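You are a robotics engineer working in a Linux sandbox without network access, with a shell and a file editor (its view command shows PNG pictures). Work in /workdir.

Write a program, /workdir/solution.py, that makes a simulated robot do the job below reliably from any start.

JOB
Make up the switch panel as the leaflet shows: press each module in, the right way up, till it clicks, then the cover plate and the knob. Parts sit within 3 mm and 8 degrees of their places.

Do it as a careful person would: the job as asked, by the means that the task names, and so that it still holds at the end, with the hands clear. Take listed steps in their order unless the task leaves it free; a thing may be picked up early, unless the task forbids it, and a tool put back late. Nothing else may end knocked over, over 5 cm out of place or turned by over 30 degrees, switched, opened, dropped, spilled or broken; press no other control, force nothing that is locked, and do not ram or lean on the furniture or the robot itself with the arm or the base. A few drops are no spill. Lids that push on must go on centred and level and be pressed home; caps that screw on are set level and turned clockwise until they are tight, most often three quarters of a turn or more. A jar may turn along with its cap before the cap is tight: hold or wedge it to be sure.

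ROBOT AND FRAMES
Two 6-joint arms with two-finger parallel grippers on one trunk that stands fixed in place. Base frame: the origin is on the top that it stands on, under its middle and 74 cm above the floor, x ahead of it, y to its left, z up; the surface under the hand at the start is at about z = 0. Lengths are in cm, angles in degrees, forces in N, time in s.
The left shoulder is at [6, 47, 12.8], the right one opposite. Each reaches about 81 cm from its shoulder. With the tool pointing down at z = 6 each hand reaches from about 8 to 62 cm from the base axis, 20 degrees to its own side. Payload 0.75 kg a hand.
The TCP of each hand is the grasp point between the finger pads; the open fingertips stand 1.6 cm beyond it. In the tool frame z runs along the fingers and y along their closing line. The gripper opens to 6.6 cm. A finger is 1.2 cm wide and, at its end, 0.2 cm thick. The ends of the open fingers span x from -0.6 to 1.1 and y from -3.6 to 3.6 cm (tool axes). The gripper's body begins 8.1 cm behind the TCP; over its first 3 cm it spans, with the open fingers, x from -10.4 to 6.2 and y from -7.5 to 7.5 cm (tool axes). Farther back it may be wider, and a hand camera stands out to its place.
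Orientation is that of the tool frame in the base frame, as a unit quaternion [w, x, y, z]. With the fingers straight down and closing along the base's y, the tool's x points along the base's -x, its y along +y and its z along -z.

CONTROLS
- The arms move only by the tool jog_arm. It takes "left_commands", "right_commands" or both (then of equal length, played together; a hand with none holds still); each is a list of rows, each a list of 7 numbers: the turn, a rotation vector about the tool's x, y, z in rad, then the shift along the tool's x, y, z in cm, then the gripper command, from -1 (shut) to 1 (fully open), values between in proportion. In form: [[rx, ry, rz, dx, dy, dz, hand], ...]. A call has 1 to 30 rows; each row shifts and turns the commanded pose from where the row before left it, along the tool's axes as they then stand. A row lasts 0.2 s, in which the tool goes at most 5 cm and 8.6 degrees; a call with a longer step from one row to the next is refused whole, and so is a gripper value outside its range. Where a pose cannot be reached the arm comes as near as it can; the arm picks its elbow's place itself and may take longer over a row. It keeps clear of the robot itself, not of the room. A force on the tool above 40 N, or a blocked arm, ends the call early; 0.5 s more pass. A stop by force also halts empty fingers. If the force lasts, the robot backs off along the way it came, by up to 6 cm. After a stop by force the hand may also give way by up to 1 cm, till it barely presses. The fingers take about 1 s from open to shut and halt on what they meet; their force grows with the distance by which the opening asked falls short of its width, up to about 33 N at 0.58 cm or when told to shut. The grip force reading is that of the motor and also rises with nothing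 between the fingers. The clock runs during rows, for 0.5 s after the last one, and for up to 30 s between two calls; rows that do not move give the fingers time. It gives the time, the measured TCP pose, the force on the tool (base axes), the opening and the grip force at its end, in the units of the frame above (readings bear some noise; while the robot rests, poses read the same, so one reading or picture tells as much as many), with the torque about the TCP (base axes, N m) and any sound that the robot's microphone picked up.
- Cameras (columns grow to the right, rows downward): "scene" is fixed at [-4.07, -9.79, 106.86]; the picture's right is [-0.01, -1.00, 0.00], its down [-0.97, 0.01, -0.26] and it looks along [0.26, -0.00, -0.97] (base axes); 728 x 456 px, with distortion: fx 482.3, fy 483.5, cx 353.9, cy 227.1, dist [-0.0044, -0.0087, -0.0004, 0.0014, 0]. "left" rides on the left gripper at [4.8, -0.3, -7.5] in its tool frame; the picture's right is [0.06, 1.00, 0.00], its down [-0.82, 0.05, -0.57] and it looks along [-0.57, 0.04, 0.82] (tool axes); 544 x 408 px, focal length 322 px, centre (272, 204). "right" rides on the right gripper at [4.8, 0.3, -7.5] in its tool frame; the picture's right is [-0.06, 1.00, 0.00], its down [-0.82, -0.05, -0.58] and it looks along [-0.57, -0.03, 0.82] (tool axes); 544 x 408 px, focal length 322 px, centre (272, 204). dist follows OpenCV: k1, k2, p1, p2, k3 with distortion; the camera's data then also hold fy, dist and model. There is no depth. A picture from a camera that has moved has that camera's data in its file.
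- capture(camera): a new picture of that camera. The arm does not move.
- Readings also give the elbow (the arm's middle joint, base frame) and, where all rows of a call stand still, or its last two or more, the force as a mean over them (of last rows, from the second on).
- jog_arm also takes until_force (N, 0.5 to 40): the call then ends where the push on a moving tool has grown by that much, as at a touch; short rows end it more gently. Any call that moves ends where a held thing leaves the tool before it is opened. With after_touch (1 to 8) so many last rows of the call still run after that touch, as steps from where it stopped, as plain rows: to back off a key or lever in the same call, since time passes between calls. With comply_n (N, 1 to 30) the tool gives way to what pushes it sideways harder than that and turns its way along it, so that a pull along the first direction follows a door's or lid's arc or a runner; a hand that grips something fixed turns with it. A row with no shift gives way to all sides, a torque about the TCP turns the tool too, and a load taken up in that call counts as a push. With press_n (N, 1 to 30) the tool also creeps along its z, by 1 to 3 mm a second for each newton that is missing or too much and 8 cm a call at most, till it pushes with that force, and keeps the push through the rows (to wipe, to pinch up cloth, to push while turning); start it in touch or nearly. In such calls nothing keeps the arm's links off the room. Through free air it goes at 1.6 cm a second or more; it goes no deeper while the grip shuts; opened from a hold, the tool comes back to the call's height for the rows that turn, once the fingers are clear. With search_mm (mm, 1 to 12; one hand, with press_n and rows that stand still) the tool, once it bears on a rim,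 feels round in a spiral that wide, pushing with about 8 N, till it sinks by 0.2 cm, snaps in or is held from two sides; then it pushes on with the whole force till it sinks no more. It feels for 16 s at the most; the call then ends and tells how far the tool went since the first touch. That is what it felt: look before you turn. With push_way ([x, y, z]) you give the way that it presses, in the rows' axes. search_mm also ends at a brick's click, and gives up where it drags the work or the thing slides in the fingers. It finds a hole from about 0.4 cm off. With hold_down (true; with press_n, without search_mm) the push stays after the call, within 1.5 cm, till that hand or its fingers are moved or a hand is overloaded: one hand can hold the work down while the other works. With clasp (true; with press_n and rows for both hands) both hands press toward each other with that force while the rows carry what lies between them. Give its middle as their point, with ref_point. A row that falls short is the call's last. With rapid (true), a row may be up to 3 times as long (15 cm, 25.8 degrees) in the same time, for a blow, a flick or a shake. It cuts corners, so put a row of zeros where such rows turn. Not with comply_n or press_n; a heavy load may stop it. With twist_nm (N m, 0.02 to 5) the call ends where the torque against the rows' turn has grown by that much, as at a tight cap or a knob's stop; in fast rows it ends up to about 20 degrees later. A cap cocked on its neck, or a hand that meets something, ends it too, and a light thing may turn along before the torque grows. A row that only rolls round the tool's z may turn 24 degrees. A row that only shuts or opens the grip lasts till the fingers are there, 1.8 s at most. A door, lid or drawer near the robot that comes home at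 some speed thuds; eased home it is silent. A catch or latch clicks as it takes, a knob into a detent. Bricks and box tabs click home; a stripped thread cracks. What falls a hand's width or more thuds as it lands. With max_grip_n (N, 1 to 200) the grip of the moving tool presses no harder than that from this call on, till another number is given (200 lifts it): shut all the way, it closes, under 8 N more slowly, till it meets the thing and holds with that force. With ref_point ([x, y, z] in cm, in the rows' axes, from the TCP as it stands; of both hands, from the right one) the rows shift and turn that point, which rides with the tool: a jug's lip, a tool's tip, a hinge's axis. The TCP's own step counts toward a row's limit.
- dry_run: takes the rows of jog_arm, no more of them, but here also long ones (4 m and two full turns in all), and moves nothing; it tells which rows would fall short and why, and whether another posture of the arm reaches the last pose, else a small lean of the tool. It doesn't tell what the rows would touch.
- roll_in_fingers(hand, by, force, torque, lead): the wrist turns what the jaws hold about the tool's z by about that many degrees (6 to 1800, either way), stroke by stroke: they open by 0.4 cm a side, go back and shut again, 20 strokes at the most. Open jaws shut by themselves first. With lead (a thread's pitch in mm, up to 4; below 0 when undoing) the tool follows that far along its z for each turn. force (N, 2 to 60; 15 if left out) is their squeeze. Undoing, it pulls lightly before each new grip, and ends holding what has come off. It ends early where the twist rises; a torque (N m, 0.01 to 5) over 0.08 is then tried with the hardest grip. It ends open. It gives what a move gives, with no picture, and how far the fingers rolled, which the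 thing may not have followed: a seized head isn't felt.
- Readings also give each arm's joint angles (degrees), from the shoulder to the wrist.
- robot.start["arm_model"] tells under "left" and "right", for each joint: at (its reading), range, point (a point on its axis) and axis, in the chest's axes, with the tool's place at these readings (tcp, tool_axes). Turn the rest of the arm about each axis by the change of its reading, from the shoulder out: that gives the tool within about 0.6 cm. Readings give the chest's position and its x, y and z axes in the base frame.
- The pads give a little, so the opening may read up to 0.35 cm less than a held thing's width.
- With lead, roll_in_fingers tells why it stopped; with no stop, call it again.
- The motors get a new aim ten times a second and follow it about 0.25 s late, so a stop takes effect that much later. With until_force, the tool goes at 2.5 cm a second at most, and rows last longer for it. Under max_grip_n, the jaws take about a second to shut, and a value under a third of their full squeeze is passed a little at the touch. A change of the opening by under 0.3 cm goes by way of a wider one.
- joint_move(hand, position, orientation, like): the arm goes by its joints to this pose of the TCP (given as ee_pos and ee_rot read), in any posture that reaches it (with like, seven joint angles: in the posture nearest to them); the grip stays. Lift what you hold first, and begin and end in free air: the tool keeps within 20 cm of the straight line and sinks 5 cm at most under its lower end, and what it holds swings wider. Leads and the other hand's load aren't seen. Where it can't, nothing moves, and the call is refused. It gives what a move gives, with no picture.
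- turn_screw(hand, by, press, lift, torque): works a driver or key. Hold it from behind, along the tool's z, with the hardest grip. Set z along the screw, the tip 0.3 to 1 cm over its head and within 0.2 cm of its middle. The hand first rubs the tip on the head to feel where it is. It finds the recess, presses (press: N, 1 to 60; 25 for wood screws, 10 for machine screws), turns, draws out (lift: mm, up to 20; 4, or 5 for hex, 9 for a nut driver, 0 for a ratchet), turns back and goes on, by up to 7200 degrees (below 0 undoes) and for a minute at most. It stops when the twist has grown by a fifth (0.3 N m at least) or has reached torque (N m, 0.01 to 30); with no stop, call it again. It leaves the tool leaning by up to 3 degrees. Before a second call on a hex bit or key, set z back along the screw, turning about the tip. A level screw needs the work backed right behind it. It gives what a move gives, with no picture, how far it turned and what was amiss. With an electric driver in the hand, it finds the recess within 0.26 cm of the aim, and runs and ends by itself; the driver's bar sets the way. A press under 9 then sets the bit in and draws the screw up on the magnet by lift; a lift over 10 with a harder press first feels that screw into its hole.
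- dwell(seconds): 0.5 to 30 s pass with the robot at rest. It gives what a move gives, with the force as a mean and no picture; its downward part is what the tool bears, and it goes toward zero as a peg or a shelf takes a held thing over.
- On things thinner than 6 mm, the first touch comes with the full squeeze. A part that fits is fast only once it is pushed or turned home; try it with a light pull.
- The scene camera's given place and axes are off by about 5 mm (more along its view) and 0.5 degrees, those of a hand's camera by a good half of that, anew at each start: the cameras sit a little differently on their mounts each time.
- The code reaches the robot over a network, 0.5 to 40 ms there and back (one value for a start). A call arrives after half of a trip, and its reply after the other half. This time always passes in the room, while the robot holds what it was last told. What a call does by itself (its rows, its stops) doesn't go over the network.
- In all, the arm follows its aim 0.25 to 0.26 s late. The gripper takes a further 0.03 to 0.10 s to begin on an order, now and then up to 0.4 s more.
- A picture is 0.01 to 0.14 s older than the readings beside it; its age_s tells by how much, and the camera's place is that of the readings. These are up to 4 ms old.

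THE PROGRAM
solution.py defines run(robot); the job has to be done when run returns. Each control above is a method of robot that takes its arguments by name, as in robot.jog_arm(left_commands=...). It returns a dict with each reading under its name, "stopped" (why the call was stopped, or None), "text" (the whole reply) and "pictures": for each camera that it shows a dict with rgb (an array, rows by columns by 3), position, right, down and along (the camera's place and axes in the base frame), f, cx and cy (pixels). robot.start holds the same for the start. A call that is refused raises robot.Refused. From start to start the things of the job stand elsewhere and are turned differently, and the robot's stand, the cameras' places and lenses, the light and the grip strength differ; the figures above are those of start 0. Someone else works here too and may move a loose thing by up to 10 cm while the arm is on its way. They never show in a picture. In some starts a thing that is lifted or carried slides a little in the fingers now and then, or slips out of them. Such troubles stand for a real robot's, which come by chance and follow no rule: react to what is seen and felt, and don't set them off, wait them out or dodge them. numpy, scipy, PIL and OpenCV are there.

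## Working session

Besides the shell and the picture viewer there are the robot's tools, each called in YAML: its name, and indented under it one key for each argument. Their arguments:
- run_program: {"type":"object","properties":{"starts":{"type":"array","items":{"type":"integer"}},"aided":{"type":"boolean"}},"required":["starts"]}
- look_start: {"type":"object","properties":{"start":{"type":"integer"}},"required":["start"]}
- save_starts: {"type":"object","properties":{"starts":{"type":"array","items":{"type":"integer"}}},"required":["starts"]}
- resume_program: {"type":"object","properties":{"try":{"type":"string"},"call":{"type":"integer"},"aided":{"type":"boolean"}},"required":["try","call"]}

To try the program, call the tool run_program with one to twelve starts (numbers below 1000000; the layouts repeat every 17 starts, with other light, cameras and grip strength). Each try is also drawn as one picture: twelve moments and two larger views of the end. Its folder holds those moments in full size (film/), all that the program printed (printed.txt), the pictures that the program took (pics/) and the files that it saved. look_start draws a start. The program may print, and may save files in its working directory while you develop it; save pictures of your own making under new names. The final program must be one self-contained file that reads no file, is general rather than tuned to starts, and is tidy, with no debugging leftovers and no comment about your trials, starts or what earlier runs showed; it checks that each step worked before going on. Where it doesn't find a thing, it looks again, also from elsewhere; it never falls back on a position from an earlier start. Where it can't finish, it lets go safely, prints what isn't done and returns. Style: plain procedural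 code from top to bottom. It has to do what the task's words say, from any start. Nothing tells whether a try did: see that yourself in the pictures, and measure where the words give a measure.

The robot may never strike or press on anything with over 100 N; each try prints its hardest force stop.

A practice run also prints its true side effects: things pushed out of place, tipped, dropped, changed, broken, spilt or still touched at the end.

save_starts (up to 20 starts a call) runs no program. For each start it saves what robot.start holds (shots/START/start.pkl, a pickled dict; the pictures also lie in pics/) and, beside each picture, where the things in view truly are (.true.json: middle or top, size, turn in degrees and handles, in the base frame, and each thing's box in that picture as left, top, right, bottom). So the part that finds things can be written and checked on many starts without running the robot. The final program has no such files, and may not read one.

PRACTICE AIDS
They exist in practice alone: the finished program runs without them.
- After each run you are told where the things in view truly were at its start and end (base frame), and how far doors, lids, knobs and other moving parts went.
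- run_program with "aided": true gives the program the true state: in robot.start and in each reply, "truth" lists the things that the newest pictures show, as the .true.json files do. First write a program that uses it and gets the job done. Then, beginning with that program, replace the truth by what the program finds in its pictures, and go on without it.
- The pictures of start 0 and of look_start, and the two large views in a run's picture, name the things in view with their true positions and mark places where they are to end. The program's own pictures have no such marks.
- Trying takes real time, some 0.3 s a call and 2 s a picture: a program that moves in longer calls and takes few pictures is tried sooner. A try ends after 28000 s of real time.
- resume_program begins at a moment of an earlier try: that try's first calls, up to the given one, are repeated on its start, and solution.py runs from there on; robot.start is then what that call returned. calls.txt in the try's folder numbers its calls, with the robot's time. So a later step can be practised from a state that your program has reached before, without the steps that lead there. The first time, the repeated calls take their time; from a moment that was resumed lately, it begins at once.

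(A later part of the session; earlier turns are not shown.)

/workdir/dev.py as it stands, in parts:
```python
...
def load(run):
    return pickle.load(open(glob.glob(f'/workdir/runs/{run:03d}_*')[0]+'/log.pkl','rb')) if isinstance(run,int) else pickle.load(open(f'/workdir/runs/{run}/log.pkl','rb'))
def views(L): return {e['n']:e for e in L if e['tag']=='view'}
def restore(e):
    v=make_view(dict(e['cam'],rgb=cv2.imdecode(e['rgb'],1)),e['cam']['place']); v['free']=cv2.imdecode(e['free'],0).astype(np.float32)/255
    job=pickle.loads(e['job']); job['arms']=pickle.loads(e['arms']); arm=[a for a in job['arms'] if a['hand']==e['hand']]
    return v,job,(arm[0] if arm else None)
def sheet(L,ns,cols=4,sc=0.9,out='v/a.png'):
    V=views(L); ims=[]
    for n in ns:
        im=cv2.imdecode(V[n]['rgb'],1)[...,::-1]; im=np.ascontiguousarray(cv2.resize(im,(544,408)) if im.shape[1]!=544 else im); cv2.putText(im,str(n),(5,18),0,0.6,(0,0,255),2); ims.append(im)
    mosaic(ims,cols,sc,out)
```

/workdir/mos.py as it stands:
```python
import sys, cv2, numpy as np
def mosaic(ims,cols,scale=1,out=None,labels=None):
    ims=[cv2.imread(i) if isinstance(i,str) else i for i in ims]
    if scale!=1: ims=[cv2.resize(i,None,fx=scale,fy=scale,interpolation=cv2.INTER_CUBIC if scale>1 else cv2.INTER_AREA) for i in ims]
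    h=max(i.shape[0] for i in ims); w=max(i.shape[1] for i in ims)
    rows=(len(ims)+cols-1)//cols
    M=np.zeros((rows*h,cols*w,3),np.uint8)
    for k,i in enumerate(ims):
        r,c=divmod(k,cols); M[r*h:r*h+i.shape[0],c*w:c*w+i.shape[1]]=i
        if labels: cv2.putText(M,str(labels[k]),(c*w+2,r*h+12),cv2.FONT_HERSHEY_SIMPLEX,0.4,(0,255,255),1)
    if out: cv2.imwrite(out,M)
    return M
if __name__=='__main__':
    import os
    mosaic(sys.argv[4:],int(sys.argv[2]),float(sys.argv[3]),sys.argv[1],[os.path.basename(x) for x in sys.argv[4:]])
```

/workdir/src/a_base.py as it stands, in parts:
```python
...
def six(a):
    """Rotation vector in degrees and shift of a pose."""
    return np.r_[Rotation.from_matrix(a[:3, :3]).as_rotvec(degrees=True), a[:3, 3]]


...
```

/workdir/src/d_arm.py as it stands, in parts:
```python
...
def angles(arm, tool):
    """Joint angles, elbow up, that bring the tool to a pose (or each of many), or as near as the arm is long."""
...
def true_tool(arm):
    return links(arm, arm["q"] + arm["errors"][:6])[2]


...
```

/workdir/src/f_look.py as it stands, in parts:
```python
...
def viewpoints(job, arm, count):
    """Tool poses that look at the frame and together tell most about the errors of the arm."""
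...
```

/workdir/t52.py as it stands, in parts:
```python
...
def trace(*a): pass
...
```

run_program:
  starts: [5,8,11,12]
  aided: true

```text
start 5: the program ran to its end; ended at 1194 s after 664 calls; force stops 0; side effects: none; picture: runs/020_start5/film.png
truly, at the start (base frame, cm): plain rocker module middle [12.4, 3.9, 1.7], turned 66.0 degrees; plain rocker module middle [25.5, -31.3, 1.7], turned 92.0 degrees; plain rocker module middle [33.3, 20.4, 1.7], turned 3.0 degrees; plain rocker module middle [42.8, 5.5, 1.7], turned -173.0 degrees; red-lit rocker module middle [16.8, -28.0, 1.8], turned -19.0 degrees; blank module middle [23.4, 8.8, 1.5], turned -160.0 degrees; fan regulator module middle [40.6, -1.7, 2.1], turned 29.0 degrees; black charger module middle [34.7, 11.5, 1.5], turned -144.0 degrees; amber lamp module middle [24.5, -41.7, 1.7], turned 156.0 degrees; red-lit rocker module middle [11.6, -3.1, 1.8], turned 173.0 degrees; socket module middle [30.6, 2.6, 1.5], turned -95.0 degrees; red-lit rocker module middle [27.0, -53.7, 1.8], turned 65.0 degrees; socket module middle [43.7, 15.8, 1.5], turned -107.0 degrees; grey regulator knob middle [11.0, 18.4, 0.8], turned -133.0 degrees; white cover plate middle [39.5, -37.2, 2.0], turned -89.0 degrees; leaflet middle [60.4, -13.9, 13.3], turned -87.0 degrees
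truly, at the end (base frame, cm): plain rocker module middle [31.2, -9.4, 4.7], turned -90.0 degrees; plain rocker module middle [31.2, -13.9, 4.7], turned -90.0 degrees; plain rocker module middle [31.2, -7.1, 4.7], turned -90.0 degrees; plain rocker module middle [31.2, -11.6, 4.7], turned -90.0 degrees; red-lit rocker module middle [23.9, -18.4, 4.8], turned -90.0 degrees; blank module middle [31.2, -18.4, 4.5], turned -90.0 degrees; fan regulator module middle [31.1, -21.8, 5.1], turned -90.0 degrees; black charger module middle [23.9, -7.1, 4.6], turned -90.0 degrees; amber lamp module middle [23.9, -9.4, 4.7], turned -90.0 degrees; red-lit rocker module middle [23.9, -11.6, 4.8], turned -90.0 degrees; socket module middle [23.9, -15.0, 4.5], turned -90.0 degrees; red-lit rocker module middle [31.2, -16.1, 4.8], turned -90.0 degrees; socket module middle [23.9, -21.7, 4.5], turned -90.0 degrees; grey regulator knob middle [31.1, -21.8, 6.9], turned 8.0 degrees; white cover plate middle [27.5, -15.0, 5.6], turned 90.0 degrees; beech plate rest middle [39.5, -37.2, 0.8], turned -89.0 degrees
wall 1199 cpu 72 sim 1194 calls 664

start 8: the program ran to its end; ended at 1557 s after 1155 calls; force stops 0; side effects: none; picture: runs/020_start8/film.png
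truly, at the start (base frame, cm): plain rocker module middle [22.0, 8.0, 1.7], turned 176.0 degrees; plain rocker module middle [7.0, -34.8, 1.7], turned -11.0 degrees; plain rocker module middle [15.0, 24.2, 1.7], turned -119.0 degrees; plain rocker module middle [36.6, 17.5, 1.7], turned 84.0 degrees; red-lit rocker module middle [2.5, -20.8, 1.8], turned 90.0 degrees; blank module middle [22.8, 19.4, 1.5], turned -87.0 degrees; fan regulator module middle [39.0, 9.0, 2.1], turned -63.0 degrees; black charger module middle [29.3, 11.6, 1.5], turned 172.0 degrees; amber lamp module middle [12.8, -29.4, 1.7], turned -116.0 degrees; red-lit rocker module middle [3.3, 11.4, 1.8], turned 65.0 degrees; socket module middle [37.7, -1.3, 1.5], turned -174.0 degrees; red-lit rocker module middle [-4.0, -37.4, 1.8], turned -179.0 degrees; socket module middle [35.3, 24.9, 1.5], turned 171.0 degrees; grey regulator knob middle [8.8, 17.4, 0.8], turned -133.0 degrees; white cover plate middle [29.2, -35.7, 2.0], turned -87.0 degrees; beech plate rest middle [29.2, -35.7, 0.8], turned -87.0 degrees
truly, at the end (base frame, cm): plain rocker module middle [26.2, -4.4, 4.7], turned -90.0 degrees; plain rocker module middle [3.5, -12.3, 2.1], turned -64.0 degrees; plain rocker module middle [26.2, -2.1, 4.8], turned -90.0 degrees; plain rocker module middle [26.2, -6.6, 4.8], turned -90.0 degrees; red-lit rocker module middle [26.2, -11.1, 4.8], turned -90.0 degrees; blank module middle [26.2, -13.4, 4.6], turned -90.0 degrees; fan regulator module middle [26.1, -16.8, 5.1], turned -89.0 degrees; black charger module middle [18.8, -2.1, 4.5], turned -90.0 degrees; amber lamp module middle [18.9, -4.4, 4.7], turned -90.0 degrees; red-lit rocker module middle [18.9, -6.6, 4.8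], turned -90.0 degrees; socket module middle [18.9, -10.0, 4.5], turned -90.0 degrees; red-lit rocker module middle [18.9, -13.4, 4.8], turned -90.0 degrees; socket module middle [18.8, -16.7, 4.5], turned -89.0 degrees; grey regulator knob middle [8.8, 17.4, 0.8], turned -133.0 degrees; white cover plate middle [29.2, -35.7, 2.0], turned -87.0 degrees; beech plate rest middle [29.2, -35.7, 0.8], turned -87.0 degrees
Not done: plain, cover, knob
wall 1554 cpu 145 sim 1557 calls 1155

start 11: the program ran to its end; ended at 1578 s after 831 calls; force stops 0; side effects: none; picture: runs/020_start11/film.png
truly, at the start (base frame, cm): plain rocker module middle [12.9, 21.2, 1.7], turned -103.0 degrees; plain rocker module middle [23.1, -13.7, 1.7], turned 125.0 degrees; plain rocker module middle [35.2, 40.4, 1.7], turned -174.0 degrees; plain rocker module middle [47.1, 31.2, 1.7], turned 112.0 degrees; red-lit rocker module middle [7.9, -4.7, 1.8], turned 11.0 degrees; blank module middle [24.9, 33.0, 1.5], turned -60.0 degrees; fan regulator module middle [41.7, 23.8, 2.1], turned -78.0 degrees; black charger module middle [20.7, 22.8, 1.5], turned -73.0 degrees; amber lamp module middle [9.5, -26.2, 1.7], turned -94.0 degrees; red-lit rocker module middle [11.7, 27.4, 1.8], turned 66.0 degrees; socket module middle [33.7, 20.3, 1.5], turned -168.0 degrees; red-lit rocker module middle [23.7, -34.6, 1.8], turned 37.0 degrees; socket module middle [45.8, 40.6, 1.5], turned -79.0 degrees; grey regulator knob middle [23.1, 39.4, 0.8], turned 154.0 degrees; white cover plate middle [36.6, -18.8, 2.0], turned -93.0 degrees; beech plate rest middle [36.6, -18.8, 0.8], turned -93.0 degrees
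truly, at the end (base frame, cm): plain rocker module middle [31.2, 12.9, 4.7], turned -90.0 degrees; plain rocker module middle [31.2, 6.1, 4.7], turned -90.0 degrees; plain rocker module middle [31.2, 10.6, 4.7], turned -90.0 degrees; plain rocker module middle [31.2, 8.4, 4.7], turned -90.0 degrees; red-lit rocker module middle [24.0, 1.7, 6.4], turned -90.0 degrees; blank module middle [31.2, 1.6, 4.5], turned -90.0 degrees; fan regulator module middle [31.1, -1.7, 5.1], turned -90.0 degrees; black charger module middle [23.9, 12.9, 4.5], turned -90.0 degrees; amber lamp module middle [23.9, 10.6, 4.7], turned -90.0 degrees; red-lit rocker module middle [31.2, 3.9, 4.9], turned -90.0 degrees; socket module middle [23.8, -1.8, 4.5], turned -90.0 degrees; red-lit rocker module middle [23.9, 8.4, 4.8], turned -90.0 degrees; socket module middle [23.9, 5.0, 4.5], turned -90.0 degrees; grey regulator knob middle [23.1, 39.4, 0.8], turned 154.0 degrees; white cover plate middle [36.6, -18.8, 2.0], turned -93.0 degrees; beech plate rest middle [36.6, -18.8, 0.8], turned -93.0 degrees
Not done: red, cover, knob
wall 1598 cpu 191 sim 1578 calls 831

start 12: the program ran to its end; ended at 1038 s after 899 calls; force stops 0; side effects: none; picture: runs/020_start12/film.png
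truly, at the start (base frame, cm): plain rocker module middle [19.5, 23.7, 1.7], turned -26.0 degrees; plain rocker module middle [6.5, -15.4, 1.7], turned -51.0 degrees; plain rocker module middle [20.4, 39.9, 1.7], turned -81.0 degrees; plain rocker module middle [32.6, 27.6, 1.7], turned -113.0 degrees; red-lit rocker module middle [3.2, -8.9, 1.8], turned -48.0 degrees; blank module middle [3.8, 30.3, 1.5], turned -13.0 degrees; fan regulator module middle [32.7, 8.9, 2.1], turned -18.0 degrees; black charger module middle [21.6, 31.7, 1.5], turned -81.0 degrees; amber lamp module middle [7.9, -31.5, 1.7], turned 10.0 degrees; red-lit rocker module middle [11.9, 23.9, 1.8], turned 64.0 degrees; socket module middle [32.8, 18.5, 1.5], turned -124.0 degrees; red-lit rocker module middle [-3.6, -33.7, 1.8], turned 54.0 degrees; socket module middle [28.2, 33.4, 1.5], turned -178.0 degrees; grey regulator knob middle [29.6, 39.9, 0.8], turned -26.0 degrees; white cover plate middle [25.1, -21.4, 2.0], turned -71.0 degrees; beech plate rest middle [25.1, -21.4, 0.8], turned -71.0 degrees
truly, at the end (base frame, cm): plain rocker module middle [21.2, 12.9, 4.7], turned -90.0 degrees; plain rocker module middle [21.2, 8.4, 4.8], turned -90.0 degrees; plain rocker module middle [21.2, 6.1, 4.8], turned -90.0 degrees; plain rocker module middle [21.2, 10.6, 4.7], turned -90.0 degrees; red-lit rocker module middle [13.8, 8.4, 4.8], turned -90.0 degrees; blank module middle [21.2, 1.6, 4.5], turned -90.0 degrees; fan regulator module middle [21.1, -1.7, 5.1], turned -90.0 degrees; black charger module middle [13.9, 12.9, 4.5], turned -90.0 degrees; amber lamp module middle [13.9, 10.6, 4.7], turned 90.0 degrees; red-lit rocker module middle [21.2, 3.9, 4.8], turned -90.0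 degrees; socket module middle [13.9, -1.8, 4.5], turned -91.0 degrees; red-lit rocker module middle [13.9, 1.6, 4.8], turned -90.0 degrees; socket module middle [13.8, 5.0, 4.5], turned -90.0 degrees; grey regulator knob middle [21.1, -1.7, 6.9], turned -50.0 degrees; white cover plate middle [17.5, 5.0, 5.6], turned -90.0 degrees; beech plate rest middle [25.1, -21.4, 0.8], turned -71.0 degrees
wall 1119 cpu 51 sim 1038 calls 899
```

```bash
cd /workdir; cat > tsum.sh <<'EOF'
# brief: unusual lines of a run's trace
grep -vE " (extra capture|panel 0\.[6-9]|panel 1|miss|held|track [a-z]+ (0\.[7-9]|1)|face|grasp|width|press |home|sighting|dry|lies (0\.[7-9]|1)|lowered)" runs/$1/trace.txt | grep -v "heard.: .*snap" | cut -c1-${2:-150}
EOF
bash tsum.sh 020_start11 | tail -n +2 | head -90
```

```text
  20   42.8 errors [ 0.26 -0.04 -0.14 -0.45 -1.36  1.48 -0.26 -0.2  -0.16 -0.23  0.13 -0.11] [  0.     0.   -89.94  27.91   4.99   5.19]
  20   42.8 errors [ 0. -0. -0. -0. -0.  0. -0.  0.  0. -0.  0.  0.] [  0.     0.   -89.94  27.91   4.99   5.19]
  22   49.0 cover 0.59 1.00 [  0.     0.   -92.83  36.89 -18.8    1.6 ]
  22   49.0 parts [('cover', 37.0, -19.0), ('socket', 34.0, 20.0), ('socket', 46.0, 41.0), ('regulator', 42.0, 24.0), ('red', 8.0, -5.0), ('red', 24.0
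  22   49.0 STEP plain
  22   49.0 plan plain 5.00 left [13.32 21.33] 4.50 [ 0.   -0.    0.    0.28  0.    2.82] [31.55 12.87  4.39] 0
  52   99.1 STEP plain
  52   99.1 plan plain 5.62 left [35.65 40.37] 4.50 [  0.    -0.   180.    -0.28   0.     2.82] [31.55 10.62  4.39] 0
  82  147.1 STEP plain
  82  147.1 plan plain 5.66 left [21.36 22.98] 4.50 [  0.    -0.   180.    -0.28   0.     2.82] [31.56  8.37  4.39] 0
  84  153.2 plan plain 6.21 left [47.45 31.27] 4.50 [0.   8.   0.   0.31 0.   2.78] [31.56  8.37  4.39] 0
 119  214.0 STEP plain
 119  214.0 plan plain 8.40 right [ 23.55 -13.76] 4.50 [ 25.05  -0.   178.25  -0.21   0.     2.89] [31.56  6.12  4.39] 0
 124  225.7 track plain 0.67 [ 1.21  1.31  0.14 -0.4   0.28 -0.16]
 130  235.8 SLID 0.43 0.90 [ 1.15 -4.44 -1.26  0.12 -0.19 -0.05]
 132  242.2 panel 0.56 [ 0.08 -0.31  1.47  0.34  0.4  -0.05]
 136  248.2 panel 0.39 [ 0.05 -0.3   0.94  0.36  0.5  -0.08]
 139  251.7 panel 0.51 [ 0.15 -0.25  1.17  0.34  0.36 -0.08]
 143  257.8 panel 0.36 [ 0.16 -0.29  0.68  0.35  0.4  -0.07]
 152  273.0 plan plain 5.01 left [ 8.3  11.57] 4.50 [ 0.   -0.    0.    0.28  0.    2.82] [31.56  6.12  4.39] 0
 156  285.6 track plain 0.65 [-0.03 -0.04  0.33  0.02 -0.04 -0.07]
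 183  324.0 STEP red
 184  324.0 plan red 5.45 left [12.11 27.44] 4.50 [ 0.   -0.    0.    0.28  0.    2.82] [31.56  3.87  4.39] 0
 189  333.4 track red 0.00 [ 0.92 -1.41 -2.74  0.4   0.2   0.11]
 190  333.4 plan red 6.15 left [15.33 32.33] 4.50 [ 0.   -8.    0.    0.25  0.    2.86] [31.56  3.87  4.39] 0
 221  380.6 STEP blank
 221  380.6 plan blank 5.02 left [25.26 33.22] 4.50 [  0.    -0.   180.    -0.28   0.     2.82] [31.56  1.62  4.39] 1
 252  427.2 STEP regulator
 252  427.2 LOOK FURTHER regulator 0
 254  432.3 cover 0.60 1.00 [  0.     0.   -92.83  36.89 -18.8    1.6 ]
 254  432.3 parts [('cover', 37.0, -19.0), ('red', 8.0, -5.0), ('socket', 46.0, 41.0), ('knob', 33.0, -31.0), ('charger', 21.0, 23.0), ('knob', 24.0, 
 254  432.3 plan regulator 7.32 left [42.16 23.91] 4.50 [ 0.   -8.    0.    0.25  0.    2.86] [31.57 -1.75  4.39] 0
 280  471.6 STEP charger
 280  471.6 plan charger 5.03 left [21.28 22.85] 4.50 [ 0.   -0.    0.    0.28  0.    2.82] [24.25 12.86  4.39] 0
 312  518.5 STEP amber
 312  518.5 plan amber 9.09 right [  9.85 -26.24] 4.50 [  0.   -16.     0.     0.21   0.     2.89] [24.25 10.61  4.39] 1
 318  528.7 track amber 0.64 [ 0.42  1.06  0.77 -0.54  0.19 -0.08]
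 324  539.2 SLID 0.76 0.93 [ 1.43  2.99 -0.86 -0.28 -0.15  0.2 ]
 326  543.4 panel 0.30 [-0.11 -0.03  1.04  0.45 -0.6  -0.04]
 328  544.7 panel 0.31 [-0.06  0.12  0.57  0.45 -0.82 -0.04]
 336  557.2 plan amber 5.02 left [ 8.39 11.59] 4.50 [  0.    -0.   180.    -0.28   0.     2.82] [24.25 10.61  4.39] 1
 339  568.9 track amber 0.67 [ 0.27  0.17 -0.67 -0.04  0.07  0.08]
 366  606.9 STEP red
 366  606.9 plan red 8.55 right [ 24.07 -34.71] 4.50 [0.   8.   0.   0.31 0.   2.78] [24.26  8.36  4.39] 0
 371  616.6 track red 0.68 [ 1.33  0.53  0.85 -0.1   0.43 -0.06]
 376  624.8 SLID 0.53 0.85 [ 1.02  2.43 -0.2  -0.14 -0.16  0.09]
 384  638.2 plan red 8.53 right [ 18.29 -18.31] 4.50 [0.   8.   0.   0.31 0.   2.78] [24.26  8.36  4.39] 0
 401  666.0 plan red 5.01 left [ 8.51 11.7 ] 4.50 [ 0.   -0.    0.    0.28  0.    2.82] [24.26  8.36  4.39] 0
 436  722.8 STEP socket
 436  722.8 plan socket 5.00 left [46.31 40.59] 4.50 [ 0.   -0.    0.    0.28  0.    2.82] [24.26  4.99  4.39] 0
 463  762.1 STEP red
 463  762.1 LOOK FURTHER red 0
 465  770.6 cover 0.60 1.00 [  0.     0.   -92.83  36.89 -18.8    1.6 ]
 465  770.6 parts [('cover', 37.0, -19.0), ('red', 8.0, -5.0), ('knob', 33.0, -31.0), ('knob', 24.0, 40.0), ('socket', 34.0, 20.0)]
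 465  770.6 plan red 10.48 right [ 8.36 -4.56] 4.50 [ 37.42  -0.   176.07   0.07  -0.     3.46] [24.26  1.61  4.39] 0
 477  799.7 panel 0.23 [-0.09  0.04  0.31  0.24 -0.39 -0.22]
 479  801.0 panel 0.26 [-0.12  0.02  0.75  0.25 -0.44 -0.21]
 487  814.6 plan red 5.05 right [  6.58 -14.2 ] 4.50 [  0.    -0.   180.    -0.28   0.     2.82] [24.26  1.61  4.39] 0
 496  827.6 SLID 0.68 0.86 [ 2.88 -0.8  -0.18  0.05 -0.21 -0.  ]
 498  831.4 panel 0.21 [ 0.04  0.08 -0.04  0.54  0.09  0.25]
 500  832.8 panel 0.21 [-0.01  0.05 -0.02  0.56  0.07  0.28]
 509  849.4 plan red 6.00 right [  6.53 -14.54] 4.50 [ 0.   -0.    0.    0.28  0.    2.82] [24.26  1.61  4.39] 0
 520  870.2 SLID 0.77 0.86 [ 1.42 -1.32 -0.93  0.12 -0.2   0.03]
 522  874.5 panel 0.44 [-0.08 -0.14  1.22  0.19 -0.63  0.42]
 532  892.3 panel 0.49 [-0.38 -0.15  1.55  0.08 -0.5   0.4 ]
 534  894.5 panel 0.49 [-0.35 -0.16  1.48  0.08 -0.48  0.42]
 536  897.5 panel 0.42 [-0.36 -0.07  0.88 -0.02 -0.38  0.43]
 538  899.3 panel 0.37 [-0.65 -0.04  0.59 -0.07 -0.45  0.32]
 541  903.2 panel 0.47 [ 0.01 -0.28  1.34  0.2  -0.6   0.39]
 543  905.3 panel 0.48 [-0.29 -0.17  1.01  0.06 -0.49  0.44]
 545  907.6 panel 0.51 [-0.29 -0.12  1.43  0.07 -0.47  0.44]
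 547  910.9 panel 0.35 [-0.59 -0.05  0.6  -0.03 -0.41  0.33]
 550  914.8 panel 0.45 [-0.   -0.25  1.56  0.24 -0.62  0.4 ]
 554  920.9 panel 0.49 [-0.38 -0.12  1.46  0.06 -0.5   0.45]
 558  927.0 panel 0.50 [-0.39 -0.15  1.55  0.09 -0.48  0.46]
 560  930.2 panel 0.42 [-0.39  0.05  0.85 -0.02 -0.37  0.44]
 562  932.0 panel 0.41 [-0.36  0.01  0.8  -0.01 -0.38  0.43]
 566  938.4 panel 0.29 [ 0.05  0.07  1.19 -0.1  -0.79  0.12]
 566  938.4 lies 0.57 [-3.24  4.22  1.03  0.27  0.14  2.05]
 571  953.7 cover 0.60 1.00 [  0.     0.   -92.84  36.89 -18.8    1.6 ]
 571  953.7 parts [('cover', 37.0, -19.0), ('knob', 33.0, -31.0), ('knob', 24.0, 40.0), ('socket', 34.0, 20.0)]
 571  953.7 LOOK FURTHER red 0
 572  953.7 cover 0.60 1.00 [  0.     0.   -92.83  36.89 -18.8    1.6 ]
 572  953.7 parts [('cover', 37.0, -19.0), ('knob', 33.0, -31.0), ('knob', 24.0, 40.0), ('socket', 34.0, 20.0)]
 572  953.7 LOOK FURTHER red [ 36.89 -18.8    2.  ]
 574  976.0 LOOK FURTHER red [ 32.54 -31.16   0.76]
 576  979.4 LOOK FURTHER red [34.15 20.26  1.68]
 579  984.9 LOOK FURTHER red 45
 582  989.6 cover 0.52 1.00 [  0.    -0.   -92.8   36.89 -18.81   1.6 ]
 582  989.6 parts [('cover', 37.0, -19.0), ('knob', 33.0, -31.0), ('knob', 24.0, 40.0), ('socket', 34.0, 20.0)]
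```

```bash
cd /workdir && head -24 runs/020_start11/trace.txt | cut -c1-160; cat > t53.py <<'EOF'
exec(open("dev.py").read())
V=views(load('020_start11')); n=max(k for k in V if k<=20); v,job,arm=restore(V[n]); print(n, six(job['leaflet']))
arm=job['arms'][1]; print(len(viewpoints(job,arm,7)), six(true_tool(arm)))
for tool in viewpoints(job,arm,7): print(six(tool),angles(arm,tool))
EOF
python3 t53.py
```

```text
   5    5.6 frame 0.51 1.00 [  0.     0.   -90.03  26.79   4.12   5.15]
   8   15.1 sighting left 0.98 [ 0.89  0.14 -0.89  0.8   1.05 -0.49]
  10   19.4 sighting left 0.99 [ 0.89  0.26 -0.09 -0.14  0.45 -0.38]
  12   24.1 sighting left 1.00 [-0.08  0.03 -0.13 -0.09 -0.03  0.05]
  14   29.4 sighting left 0.99 [ 0.51  0.19  0.05 -0.21  0.29 -0.13]
  16   33.3 sighting left 0.99 [ 0.06 -0.42  0.11  0.05  0.07  0.  ]
  18   38.8 sighting left 1.00 [ 0.18 -0.14  0.13  0.03 -0.   -0.01]
  20   42.8 sighting left 0.98 [-0.   -0.36 -0.08 -0.02  0.06 -0.02]
  20   42.8 errors [ 0.26 -0.04 -0.14 -0.45 -1.36  1.48 -0.26 -0.2  -0.16 -0.23  0.13 -0.11] [  0.     0.   -89.94  27.91   4.99   5.19]
  20   42.8 errors [ 0. -0. -0. -0. -0.  0. -0.  0.  0. -0.  0.  0.] [  0.     0.   -89.94  27.91   4.99   5.19]
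  22   49.0 cover 0.59 1.00 [  0.     0.   -92.83  36.89 -18.8    1.6 ]
  22   49.0 parts [('cover', 37.0, -19.0), ('socket', 34.0, 20.0), ('socket', 46.0, 41.0), ('regulator', 42.0, 24.0), ('red', 8.0, -5.0), ('red', 24.0, -35.0), 
  22   49.0 STEP plain
  22   49.0 plan plain 5.00 left [13.32 21.33] 4.50 [ 0.   -0.    0.    0.28  0.    2.82] [31.55 12.87  4.39] 0
  25   60.0 track plain 0.84 [ 0.06 -0.03 -0.04 -0.    0.02  0.1 ]
  27   62.5 track plain 0.82 [ 0.09 -0.06  0.14  0.02 -0.   -0.02]
  27   62.5 face plain 1.03
  28   64.6 grasp [ 0.1  -0.01  0.05]
  29   66.2 width 4.18 4.50
  31   69.2 held 0.82 0.83 [-0.1  -0.07 -0.03  0.01 -0.03  0.05]
  31   69.2 plan plain 5.73 left held 4.50 [-0.1   0.07 -0.03  0.12  0.04  2.71] [31.55 12.87  4.39] 0
  33   71.6 held 0.74 0.76 [-0.06  0.11  0.02 -0.01  0.01  0.01]
  33   71.6 panel 0.96 [ 0.02 -0.07  0.01 -0.03 -0.03  0.02]
  33   71.6 miss [ 1.68  1.03 -0.22 -0.13  0.27  4.04]
20 [  0.     0.   -84.    49.19   1.32   0.  ]
0 [  0.   179.77  -0.    30.85 -47.01  27.19]
```

```bash
cd /workdir && bash tsum.sh 020_start8 | head -120
```

```text
   5    6.4 frame 0.53 1.00 [  0.    -0.   -89.69  23.55 -10.73   5.15]
  21   41.0 errors [-0.3   0.1   0.08  2.16 -2.39 -4.18  0.28  0.22  0.25 -0.03  0.19 -0.28] [  0.    -0.   -90.59  22.97 -10.37   5.14]
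  37   84.8 errors [-0.96 -0.29  0.46  0.88 -0.64 -1.08  0.11 -0.05 -0.05 -0.13 -0.28  0.08] [  0.    -0.   -90.62  22.96 -10.3    5.2 ]
  39   90.4 cover 0.58 1.00 [  0.    -0.   -86.29  29.78 -35.92   1.6 ]
  39   90.4 parts [('cover', 30.0, -36.0), ('socket', 36.0, 25.0), ('socket', 38.0, -2.0), ('regulator', 40.0, 9.0), ('plain', 22.0, 8.0), ('red', 4.0
  39   90.4 STEP plain
  39   90.4 plan plain 5.73 left [15.34 23.8 ] 4.50 [ 0.   -8.    0.    0.25  0.    2.86] [26.7  -2.46  4.4 ] 0
  44  104.4 track plain 0.00 [-1.43  1.67 -4.87 -0.48 -0.28  0.2 ]
  45  104.4 plan plain 5.76 left [10.52 27.8 ] 4.50 [ 0.   -8.    0.    0.25  0.    2.86] [26.7  -2.46  4.4 ] 0
  84  164.3 STEP plain
  84  164.3 plan plain 6.11 left [22.45  7.71] 4.50 [ 0.   -8.    0.    0.25  0.    2.86] [26.67 -4.71  4.4 ] 0
 111  204.3 STEP plain
 111  204.3 plan plain 7.65 left [37.   17.29] 4.50 [ 0.   -8.    0.    0.25  0.    2.86] [26.65 -6.96  4.4 ] 0
 145  262.3 STEP plain
 187  262.3 plan plain 17.76 right [  7.7  -35.37] 2.20 [-12.56  12.56  89.36   0.     0.6    3.7 ] [26.62 -9.21  4.4 ] 0
 197  284.5 SLID 0.32 0.63 [  1.08 -39.84  -0.09   0.07   0.     0.35]
 205  300.3 LOOK FURTHER plain 0
 207  305.6 cover 0.58 1.00 [  0.    -0.   -86.29  29.78 -35.92   1.6 ]
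 207  305.6 parts [('cover', 30.0, -36.0), ('blank', 23.0, 19.0), ('knob', 9.0, 17.0), ('red', 4.0, 11.0), ('socket', 36.0, 25.0), ('red', -4.0, -37.0
 207  305.6 LOOK FURTHER plain [ 13.42 -29.79   1.68]
 209  314.0 LOOK FURTHER plain [  3.1  -21.3    1.68]
 211  316.3 plan blank 17.64 right [  5.53 -11.57] 2.20 [-31.3  -31.3  -85.99  -0.    -0.09   2.95] [16. 16.  0.] None
 213  323.5 LOOK FURTHER plain [ -3.89 -37.3    1.52]
 215  329.0 LOOK FURTHER plain [ 3.88 11.36  1.66]
 218  340.0 LOOK FURTHER plain [23.43 18.88  1.56]
 220  342.7 LOOK FURTHER plain [  4.08 -12.33   1.5 ]
 223  352.3 LOOK FURTHER plain [ 29.78 -35.92   2.  ]
 225  356.5 LOOK FURTHER plain [39.46  8.49  1.6 ]
 228  362.5 LOOK FURTHER plain [38.02 -1.76  1.61]
 231  371.4 LOOK FURTHER plain 45
 234  377.3 cover 0.34 1.00 [ -0.    -0.   -86.23  29.76 -35.91   1.6 ]
 234  377.3 parts [('cover', 30.0, -36.0), ('socket', 36.0, 25.0), ('amber', 13.0, -30.0), ('red', 3.0, -21.0), ('blank', 4.0, -12.0), ('red', -4.0, -
 234  377.3 LOOK FURTHER plain -45
 237  394.4 cover 0.57 1.00 [  0.    -0.   -86.29  29.77 -35.92   1.6 ]
 237  394.4 parts [('cover', 30.0, -36.0), ('socket', 36.0, 25.0), ('amber', 13.0, -30.0), ('red', 3.0, -21.0), ('blank', 4.0, -12.0), ('red', -4.0, -
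 237  394.4 LOOK FURTHER plain [ -6.  -56.    1.5]
 237  394.4 LOOK FURTHER plain [ -6.  -42.    1.5]
 241  417.4 LOOK FURTHER plain [ -6.  -28.    1.5]
 243  423.0 LOOK FURTHER plain [ -6.  -14.    1.5]
 245  426.5 LOOK FURTHER plain [-6.   0.   1.5]
 249  439.6 LOOK FURTHER plain [-6.  14.   1.5]
 252  448.8 LOOK FURTHER plain [-6.  28.   1.5]
 254  451.1 LOOK FURTHER plain [-6.  42.   1.5]
 256  457.2 LOOK FURTHER plain [-6.  56.   1.5]
 256  457.2 LOOK FURTHER plain [ 8.  56.   1.5]
 260  475.6 LOOK FURTHER plain [ 8.  42.   1.5]
 260  475.6 LOOK FURTHER plain [ 8.  28.   1.5]
 263  487.9 LOOK FURTHER plain [ 8.  14.   1.5]
 265  490.8 LOOK FURTHER plain [8.  0.  1.5]
 267  493.9 LOOK FURTHER plain [  8.  -14.    1.5]
 270  504.9 LOOK FURTHER plain [  8.  -28.    1.5]
 272  507.9 LOOK FURTHER plain [  8.  -42.    1.5]
 272  507.9 LOOK FURTHER plain [  8.  -56.    1.5]
 274  512.5 LOOK FURTHER plain [ 22.  -56.    1.5]
 276  517.0 LOOK FURTHER plain [ 22.  -42.    1.5]
 278  520.3 LOOK FURTHER plain [ 22.  -28.    1.5]
 280  523.7 LOOK FURTHER plain [ 22.  -14.    1.5]
 282  525.8 LOOK FURTHER plain [30.03 11.26  1.74]
 285  534.5 LOOK FURTHER plain [22.   0.   1.5]
 287  537.4 LOOK FURTHER plain [22.  14.   1.5]
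 289  540.6 LOOK FURTHER plain [22.  28.   1.5]
 291  544.6 LOOK FURTHER plain [22.  42.   1.5]
 293  549.1 LOOK FURTHER plain [22.  56.   1.5]
 295  553.2 LOOK FURTHER plain [36.  56.   1.5]
 297  555.2 LOOK FURTHER plain [36.  42.   1.5]
 299  557.2 LOOK FURTHER plain [36.  28.   1.5]
 301  559.9 LOOK FURTHER plain [36.  14.   1.5]
 303  562.7 LOOK FURTHER plain [ 36.  -14.    1.5]
 306  570.7 LOOK FURTHER plain [ 36.  -28.    1.5]
 308  573.0 LOOK FURTHER plain [ 36.  -42.    1.5]
 310  575.0 LOOK FURTHER plain [ 36.  -56.    1.5]
 312  577.1 LOOK FURTHER plain [ 50.  -56.    1.5]
 314  579.1 LOOK FURTHER plain [ 50.  -42.    1.5]
 317  585.6 LOOK FURTHER plain [ 50.  -28.    1.5]
 321  595.2 LOOK FURTHER plain [ 50.  -14.    1.5]
 323  597.3 LOOK FURTHER plain [50.   0.   1.5]
 327  608.1 LOOK FURTHER plain [50.  14.   1.5]
 330  615.3 LOOK FURTHER plain [50.  28.   1.5]
 332  617.5 LOOK FURTHER plain [50.  42.   1.5]
 334  620.2 LOOK FURTHER plain [50.  56.   1.5]
 336  622.4 STEP red
 367  622.4 plan red 5.76 right [  2.92 -20.8 ] 4.50 [ 0.   -0.    0.    0.28  0.    2.82] [ 26.6  -11.46   4.4 ] 0
 370  632.5 track red 0.68 [-0.02  0.    0.1   0.   -0.01  0.07]
 412  705.0 STEP blank
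 412  705.0 plan blank 5.95 right [  4.09 -12.32] 4.50 [ 0.   -0.    0.    0.28  0.    2.82] [ 26.57 -13.71   4.4 ] 1
 414  707.7 track blank 0.47 [ 0.   -1.7   2.75  0.8   0.1   0.03]
 414  707.7 plan blank 11.62 left [23.33 18.96] 4.50 [  0.    -0.   180.    -0.28   0.     2.82] [14. 10.  0.] None
 433  742.6 plan blank 5.68 right [  2.83 -13.95] 4.50 [  0.    -0.   180.    -0.28   0.     2.82] [ 26.57 -13.71   4.4 ] 0
 436  752.1 track blank 0.29 [ 3.14 -2.54 -2.27  1.3   1.3  -0.01]
 436  752.1 plan blank 6.55 right [22.04  8.04] 4.50 [ 0.   -8.    0.    0.25  0.    2.86] [ 26.57 -13.71   4.4 ] 1
 469  803.8 STEP regulator
 469  803.8 plan regulator 11.50 left [39.56  8.57] 4.50 [ 0.   -0.    0.    0.28  0.    2.82] [22.  8.  0.] None
 486  834.2 plan regulator 6.58 right [21.89  8.14] 4.50 [ 12.56  -0.   179.56  -0.25   0.     2.86] [ 26.54 -17.09   4.4 ] 0
 513  877.1 STEP charger
 513  877.1 plan charger 5.33 left [30.15 11.39] 4.50 [ 0.   -0.    0.    0.28  0.    2.82] [19.4  -2.38  4.4 ] 0
 547  934.4 STEP amber
 548  934.4 plan amber 5.02 right [ 13.23 -29.61] 4.50 [ 0.   -0.    0.    0.28  0.    2.82] [19.37 -4.63  4.4 ] 1
 582  987.1 STEP red
 699  987.1 plan red 12.46 left [ 3.83 11.42] 4.50 [0.   8.   0.   0.31 0.   2.78] [20. 12.  0.] None
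 788 1026.9 plan red 5.93 left [20.1  12.06] 4.50 [ 0.   -8.    0.    0.25  0.    2.86] [19.35 -6.88  4.4 ] 0
 820 1078.0 STEP socket
 820 1078.0 plan socket 6.25 right [38.26 -1.64] 4.50 [ 12.56  -0.   179.56  -0.25   0.     2.86] [ 19.31 -10.26   4.4 ] 0
 850 1127.8 STEP red
 950 1127.8 plan red 17.25 right [ -3.68 -37.26] 2.20 [ 18.82  18.82 -88.56  -0.    -2.01   3.42] [ 19.27 -13.63   4.4 ] 0
 982 1181.9 STEP socket
 982 1181.9 plan socket 12.22 left [36.34 24.64] 4.50 [  0.    -0.   180.    -0.28   0.     2.82] [14. 10.  0.] None
1001 1216.5 plan socket 6.95 right [13.93 10.24] 4.50 [ 12.56  -0.   179.56  -0.25   0.     2.86] [ 19.24 -17.01   4.4 ] 0
1031 1266.5 STEP plain
1031 1266.5 LOOK FURTHER plain 0
1033 1270.2 cover 0.58 1.00 [  0.    -0.   -86.29  29.78 -35.92   1.6 ]
1033 1270.2 parts [('cover', 30.0, -36.0), ('knob', 16.0, 43.0), ('knob', 10.0, 17.0)]
1033 1270.2 LOOK FURTHER plain [ 29.78 -35.92   2.  ]
1035 1273.6 LOOK FURTHER plain [16.04 43.21  0.76]
1039 1283.8 LOOK FURTHER plain 45
1042 1291.1 cover 0.35 1.00 [  0.     0.   -86.23  29.76 -35.92   1.6 ]
1042 1291.1 parts [('cover', 30.0, -36.0), ('knob', 10.0, 17.0), ('blank', 16.0, 45.0), ('blank', 6.0, -12.0), ('charger', 0.0, 7.0)]
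1042 1291.1 plan blank 18.44 right [  5.51 -11.83] 2.20 [-31.3  -31.3  -85.99  -0.    -0.09   2.95] [ 4. 14.  0.] None
1046 1307.3 LOOK FURTHER plain [  4.07 -12.35   1.6 ]
1048 1313.3 LOOK FURTHER plain [0.45 6.65 1.71]
1051 1324.4 LOOK FURTHER plain -45
```

```bash
cd /workdir && awk '$1>=186 && $1<=214' runs/020_start8/trace.txt | grep -v "extra capture" | cut -c1-170; cat > t54.py <<'EOF'
exec(open("dev.py").read())
L=load(sys.argv[1]); V=views(L); ns=[n for n in V if int(sys.argv[2])<=n<=int(sys.argv[3])]
sheet(L,ns,cols=3,sc=0.9)
for n in ns:
    print(n,[(t['name'][:6],t['centre'],t['yaw'],t['tilt']) for t in V[n]['truth'] or [] if t['tilt']>3 and 'leaf' not in t['name'] or len(sys.argv)>4 and t['name'].startswith(sys.argv[4])])
EOF
python3 t54.py 020_start8 188 222
```

```text
 186  262.3 dry every row is in reach
 187  262.3 dry right hand would fall short: row 8 (row 8: the arm would meet the robot's body; short by 1.8 cm and 0.0 degrees; no clear posture reaches the last pos
 187  262.3 plan plain 17.76 right [  7.7  -35.37] 2.20 [-12.56  12.56  89.36   0.     0.6    3.7 ] [26.62 -9.21  4.4 ] 0
 190  276.2 track plain 0.93 [ 0.   -0.01 -0.04 -0.   -0.    0.03]
 191  276.2 dry every row is in reach
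 193  278.8 track plain 0.76 [-0.01 -0.    0.06  0.03 -0.    0.05]
 193  278.8 face plain 3.60
 194  280.9 grasp [ 0.08 -0.05  0.08]
 195  281.8 width 2.08 2.20
 197  284.5 SLID 0.32 0.63 [  1.08 -39.84  -0.09   0.07   0.     0.35]
 197  284.5 plan plain 24.41 right held 2.20 [-42.67  44.35  81.91   0.02   1.06   3.24] [  5.43 -11.17   1.7 ] None
 199  289.4 held 0.60 0.65 [ 0.12 -0.06  0.01  0.   -0.    0.01]
 205  300.3 LOOK FURTHER plain 0
 207  305.6 cover 0.58 1.00 [  0.    -0.   -86.29  29.78 -35.92   1.6 ]
 207  305.6 parts [('cover', 30.0, -36.0), ('blank', 23.0, 19.0), ('knob', 9.0, 17.0), ('red', 4.0, 11.0), ('socket', 36.0, 25.0), ('red', -4.0, -37.0), ('socket', 38.0, 
 207  305.6 LOOK FURTHER plain [ 13.42 -29.79   1.68]
 209  314.0 LOOK FURTHER plain [  3.1  -21.3    1.68]
 211  316.3 plan blank 17.64 right [  5.53 -11.57] 2.20 [-31.3  -31.3  -85.99  -0.    -0.09   2.95] [16. 16.  0.] None
 213  323.5 track blank 0.70 [ 0.   -0.01 -0.1   0.06  0.02 -0.14]
 213  323.5 LOOK FURTHER plain [ -3.89 -37.3    1.52]
190 []
193 []
197 [('plain ', [7.8, -32.5, 11.9], -13.0, 41)]
199 [('plain ', [1.2, -13.3, 12.3], -63.0, 78)]
205 [('plain ', [3.5, -12.3, 2.1], -64.0, 77)]
207 [('plain ', [3.5, -12.3, 2.1], -64.0, 77)]
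209 [('plain ', [3.5, -12.3, 2.1], -64.0, 77)]
211 [('plain ', [3.5, -12.3, 2.1], -64.0, 77)]
213 [('plain ', [3.5, -12.3, 2.1], -64.0, 77)]
215 [('plain ', [3.5, -12.3, 2.1], -64.0, 77)]
218 [('plain ', [3.5, -12.3, 2.1], -64.0, 77)]
220 [('plain ', [3.5, -12.3, 2.1], -64.0, 77)]
```

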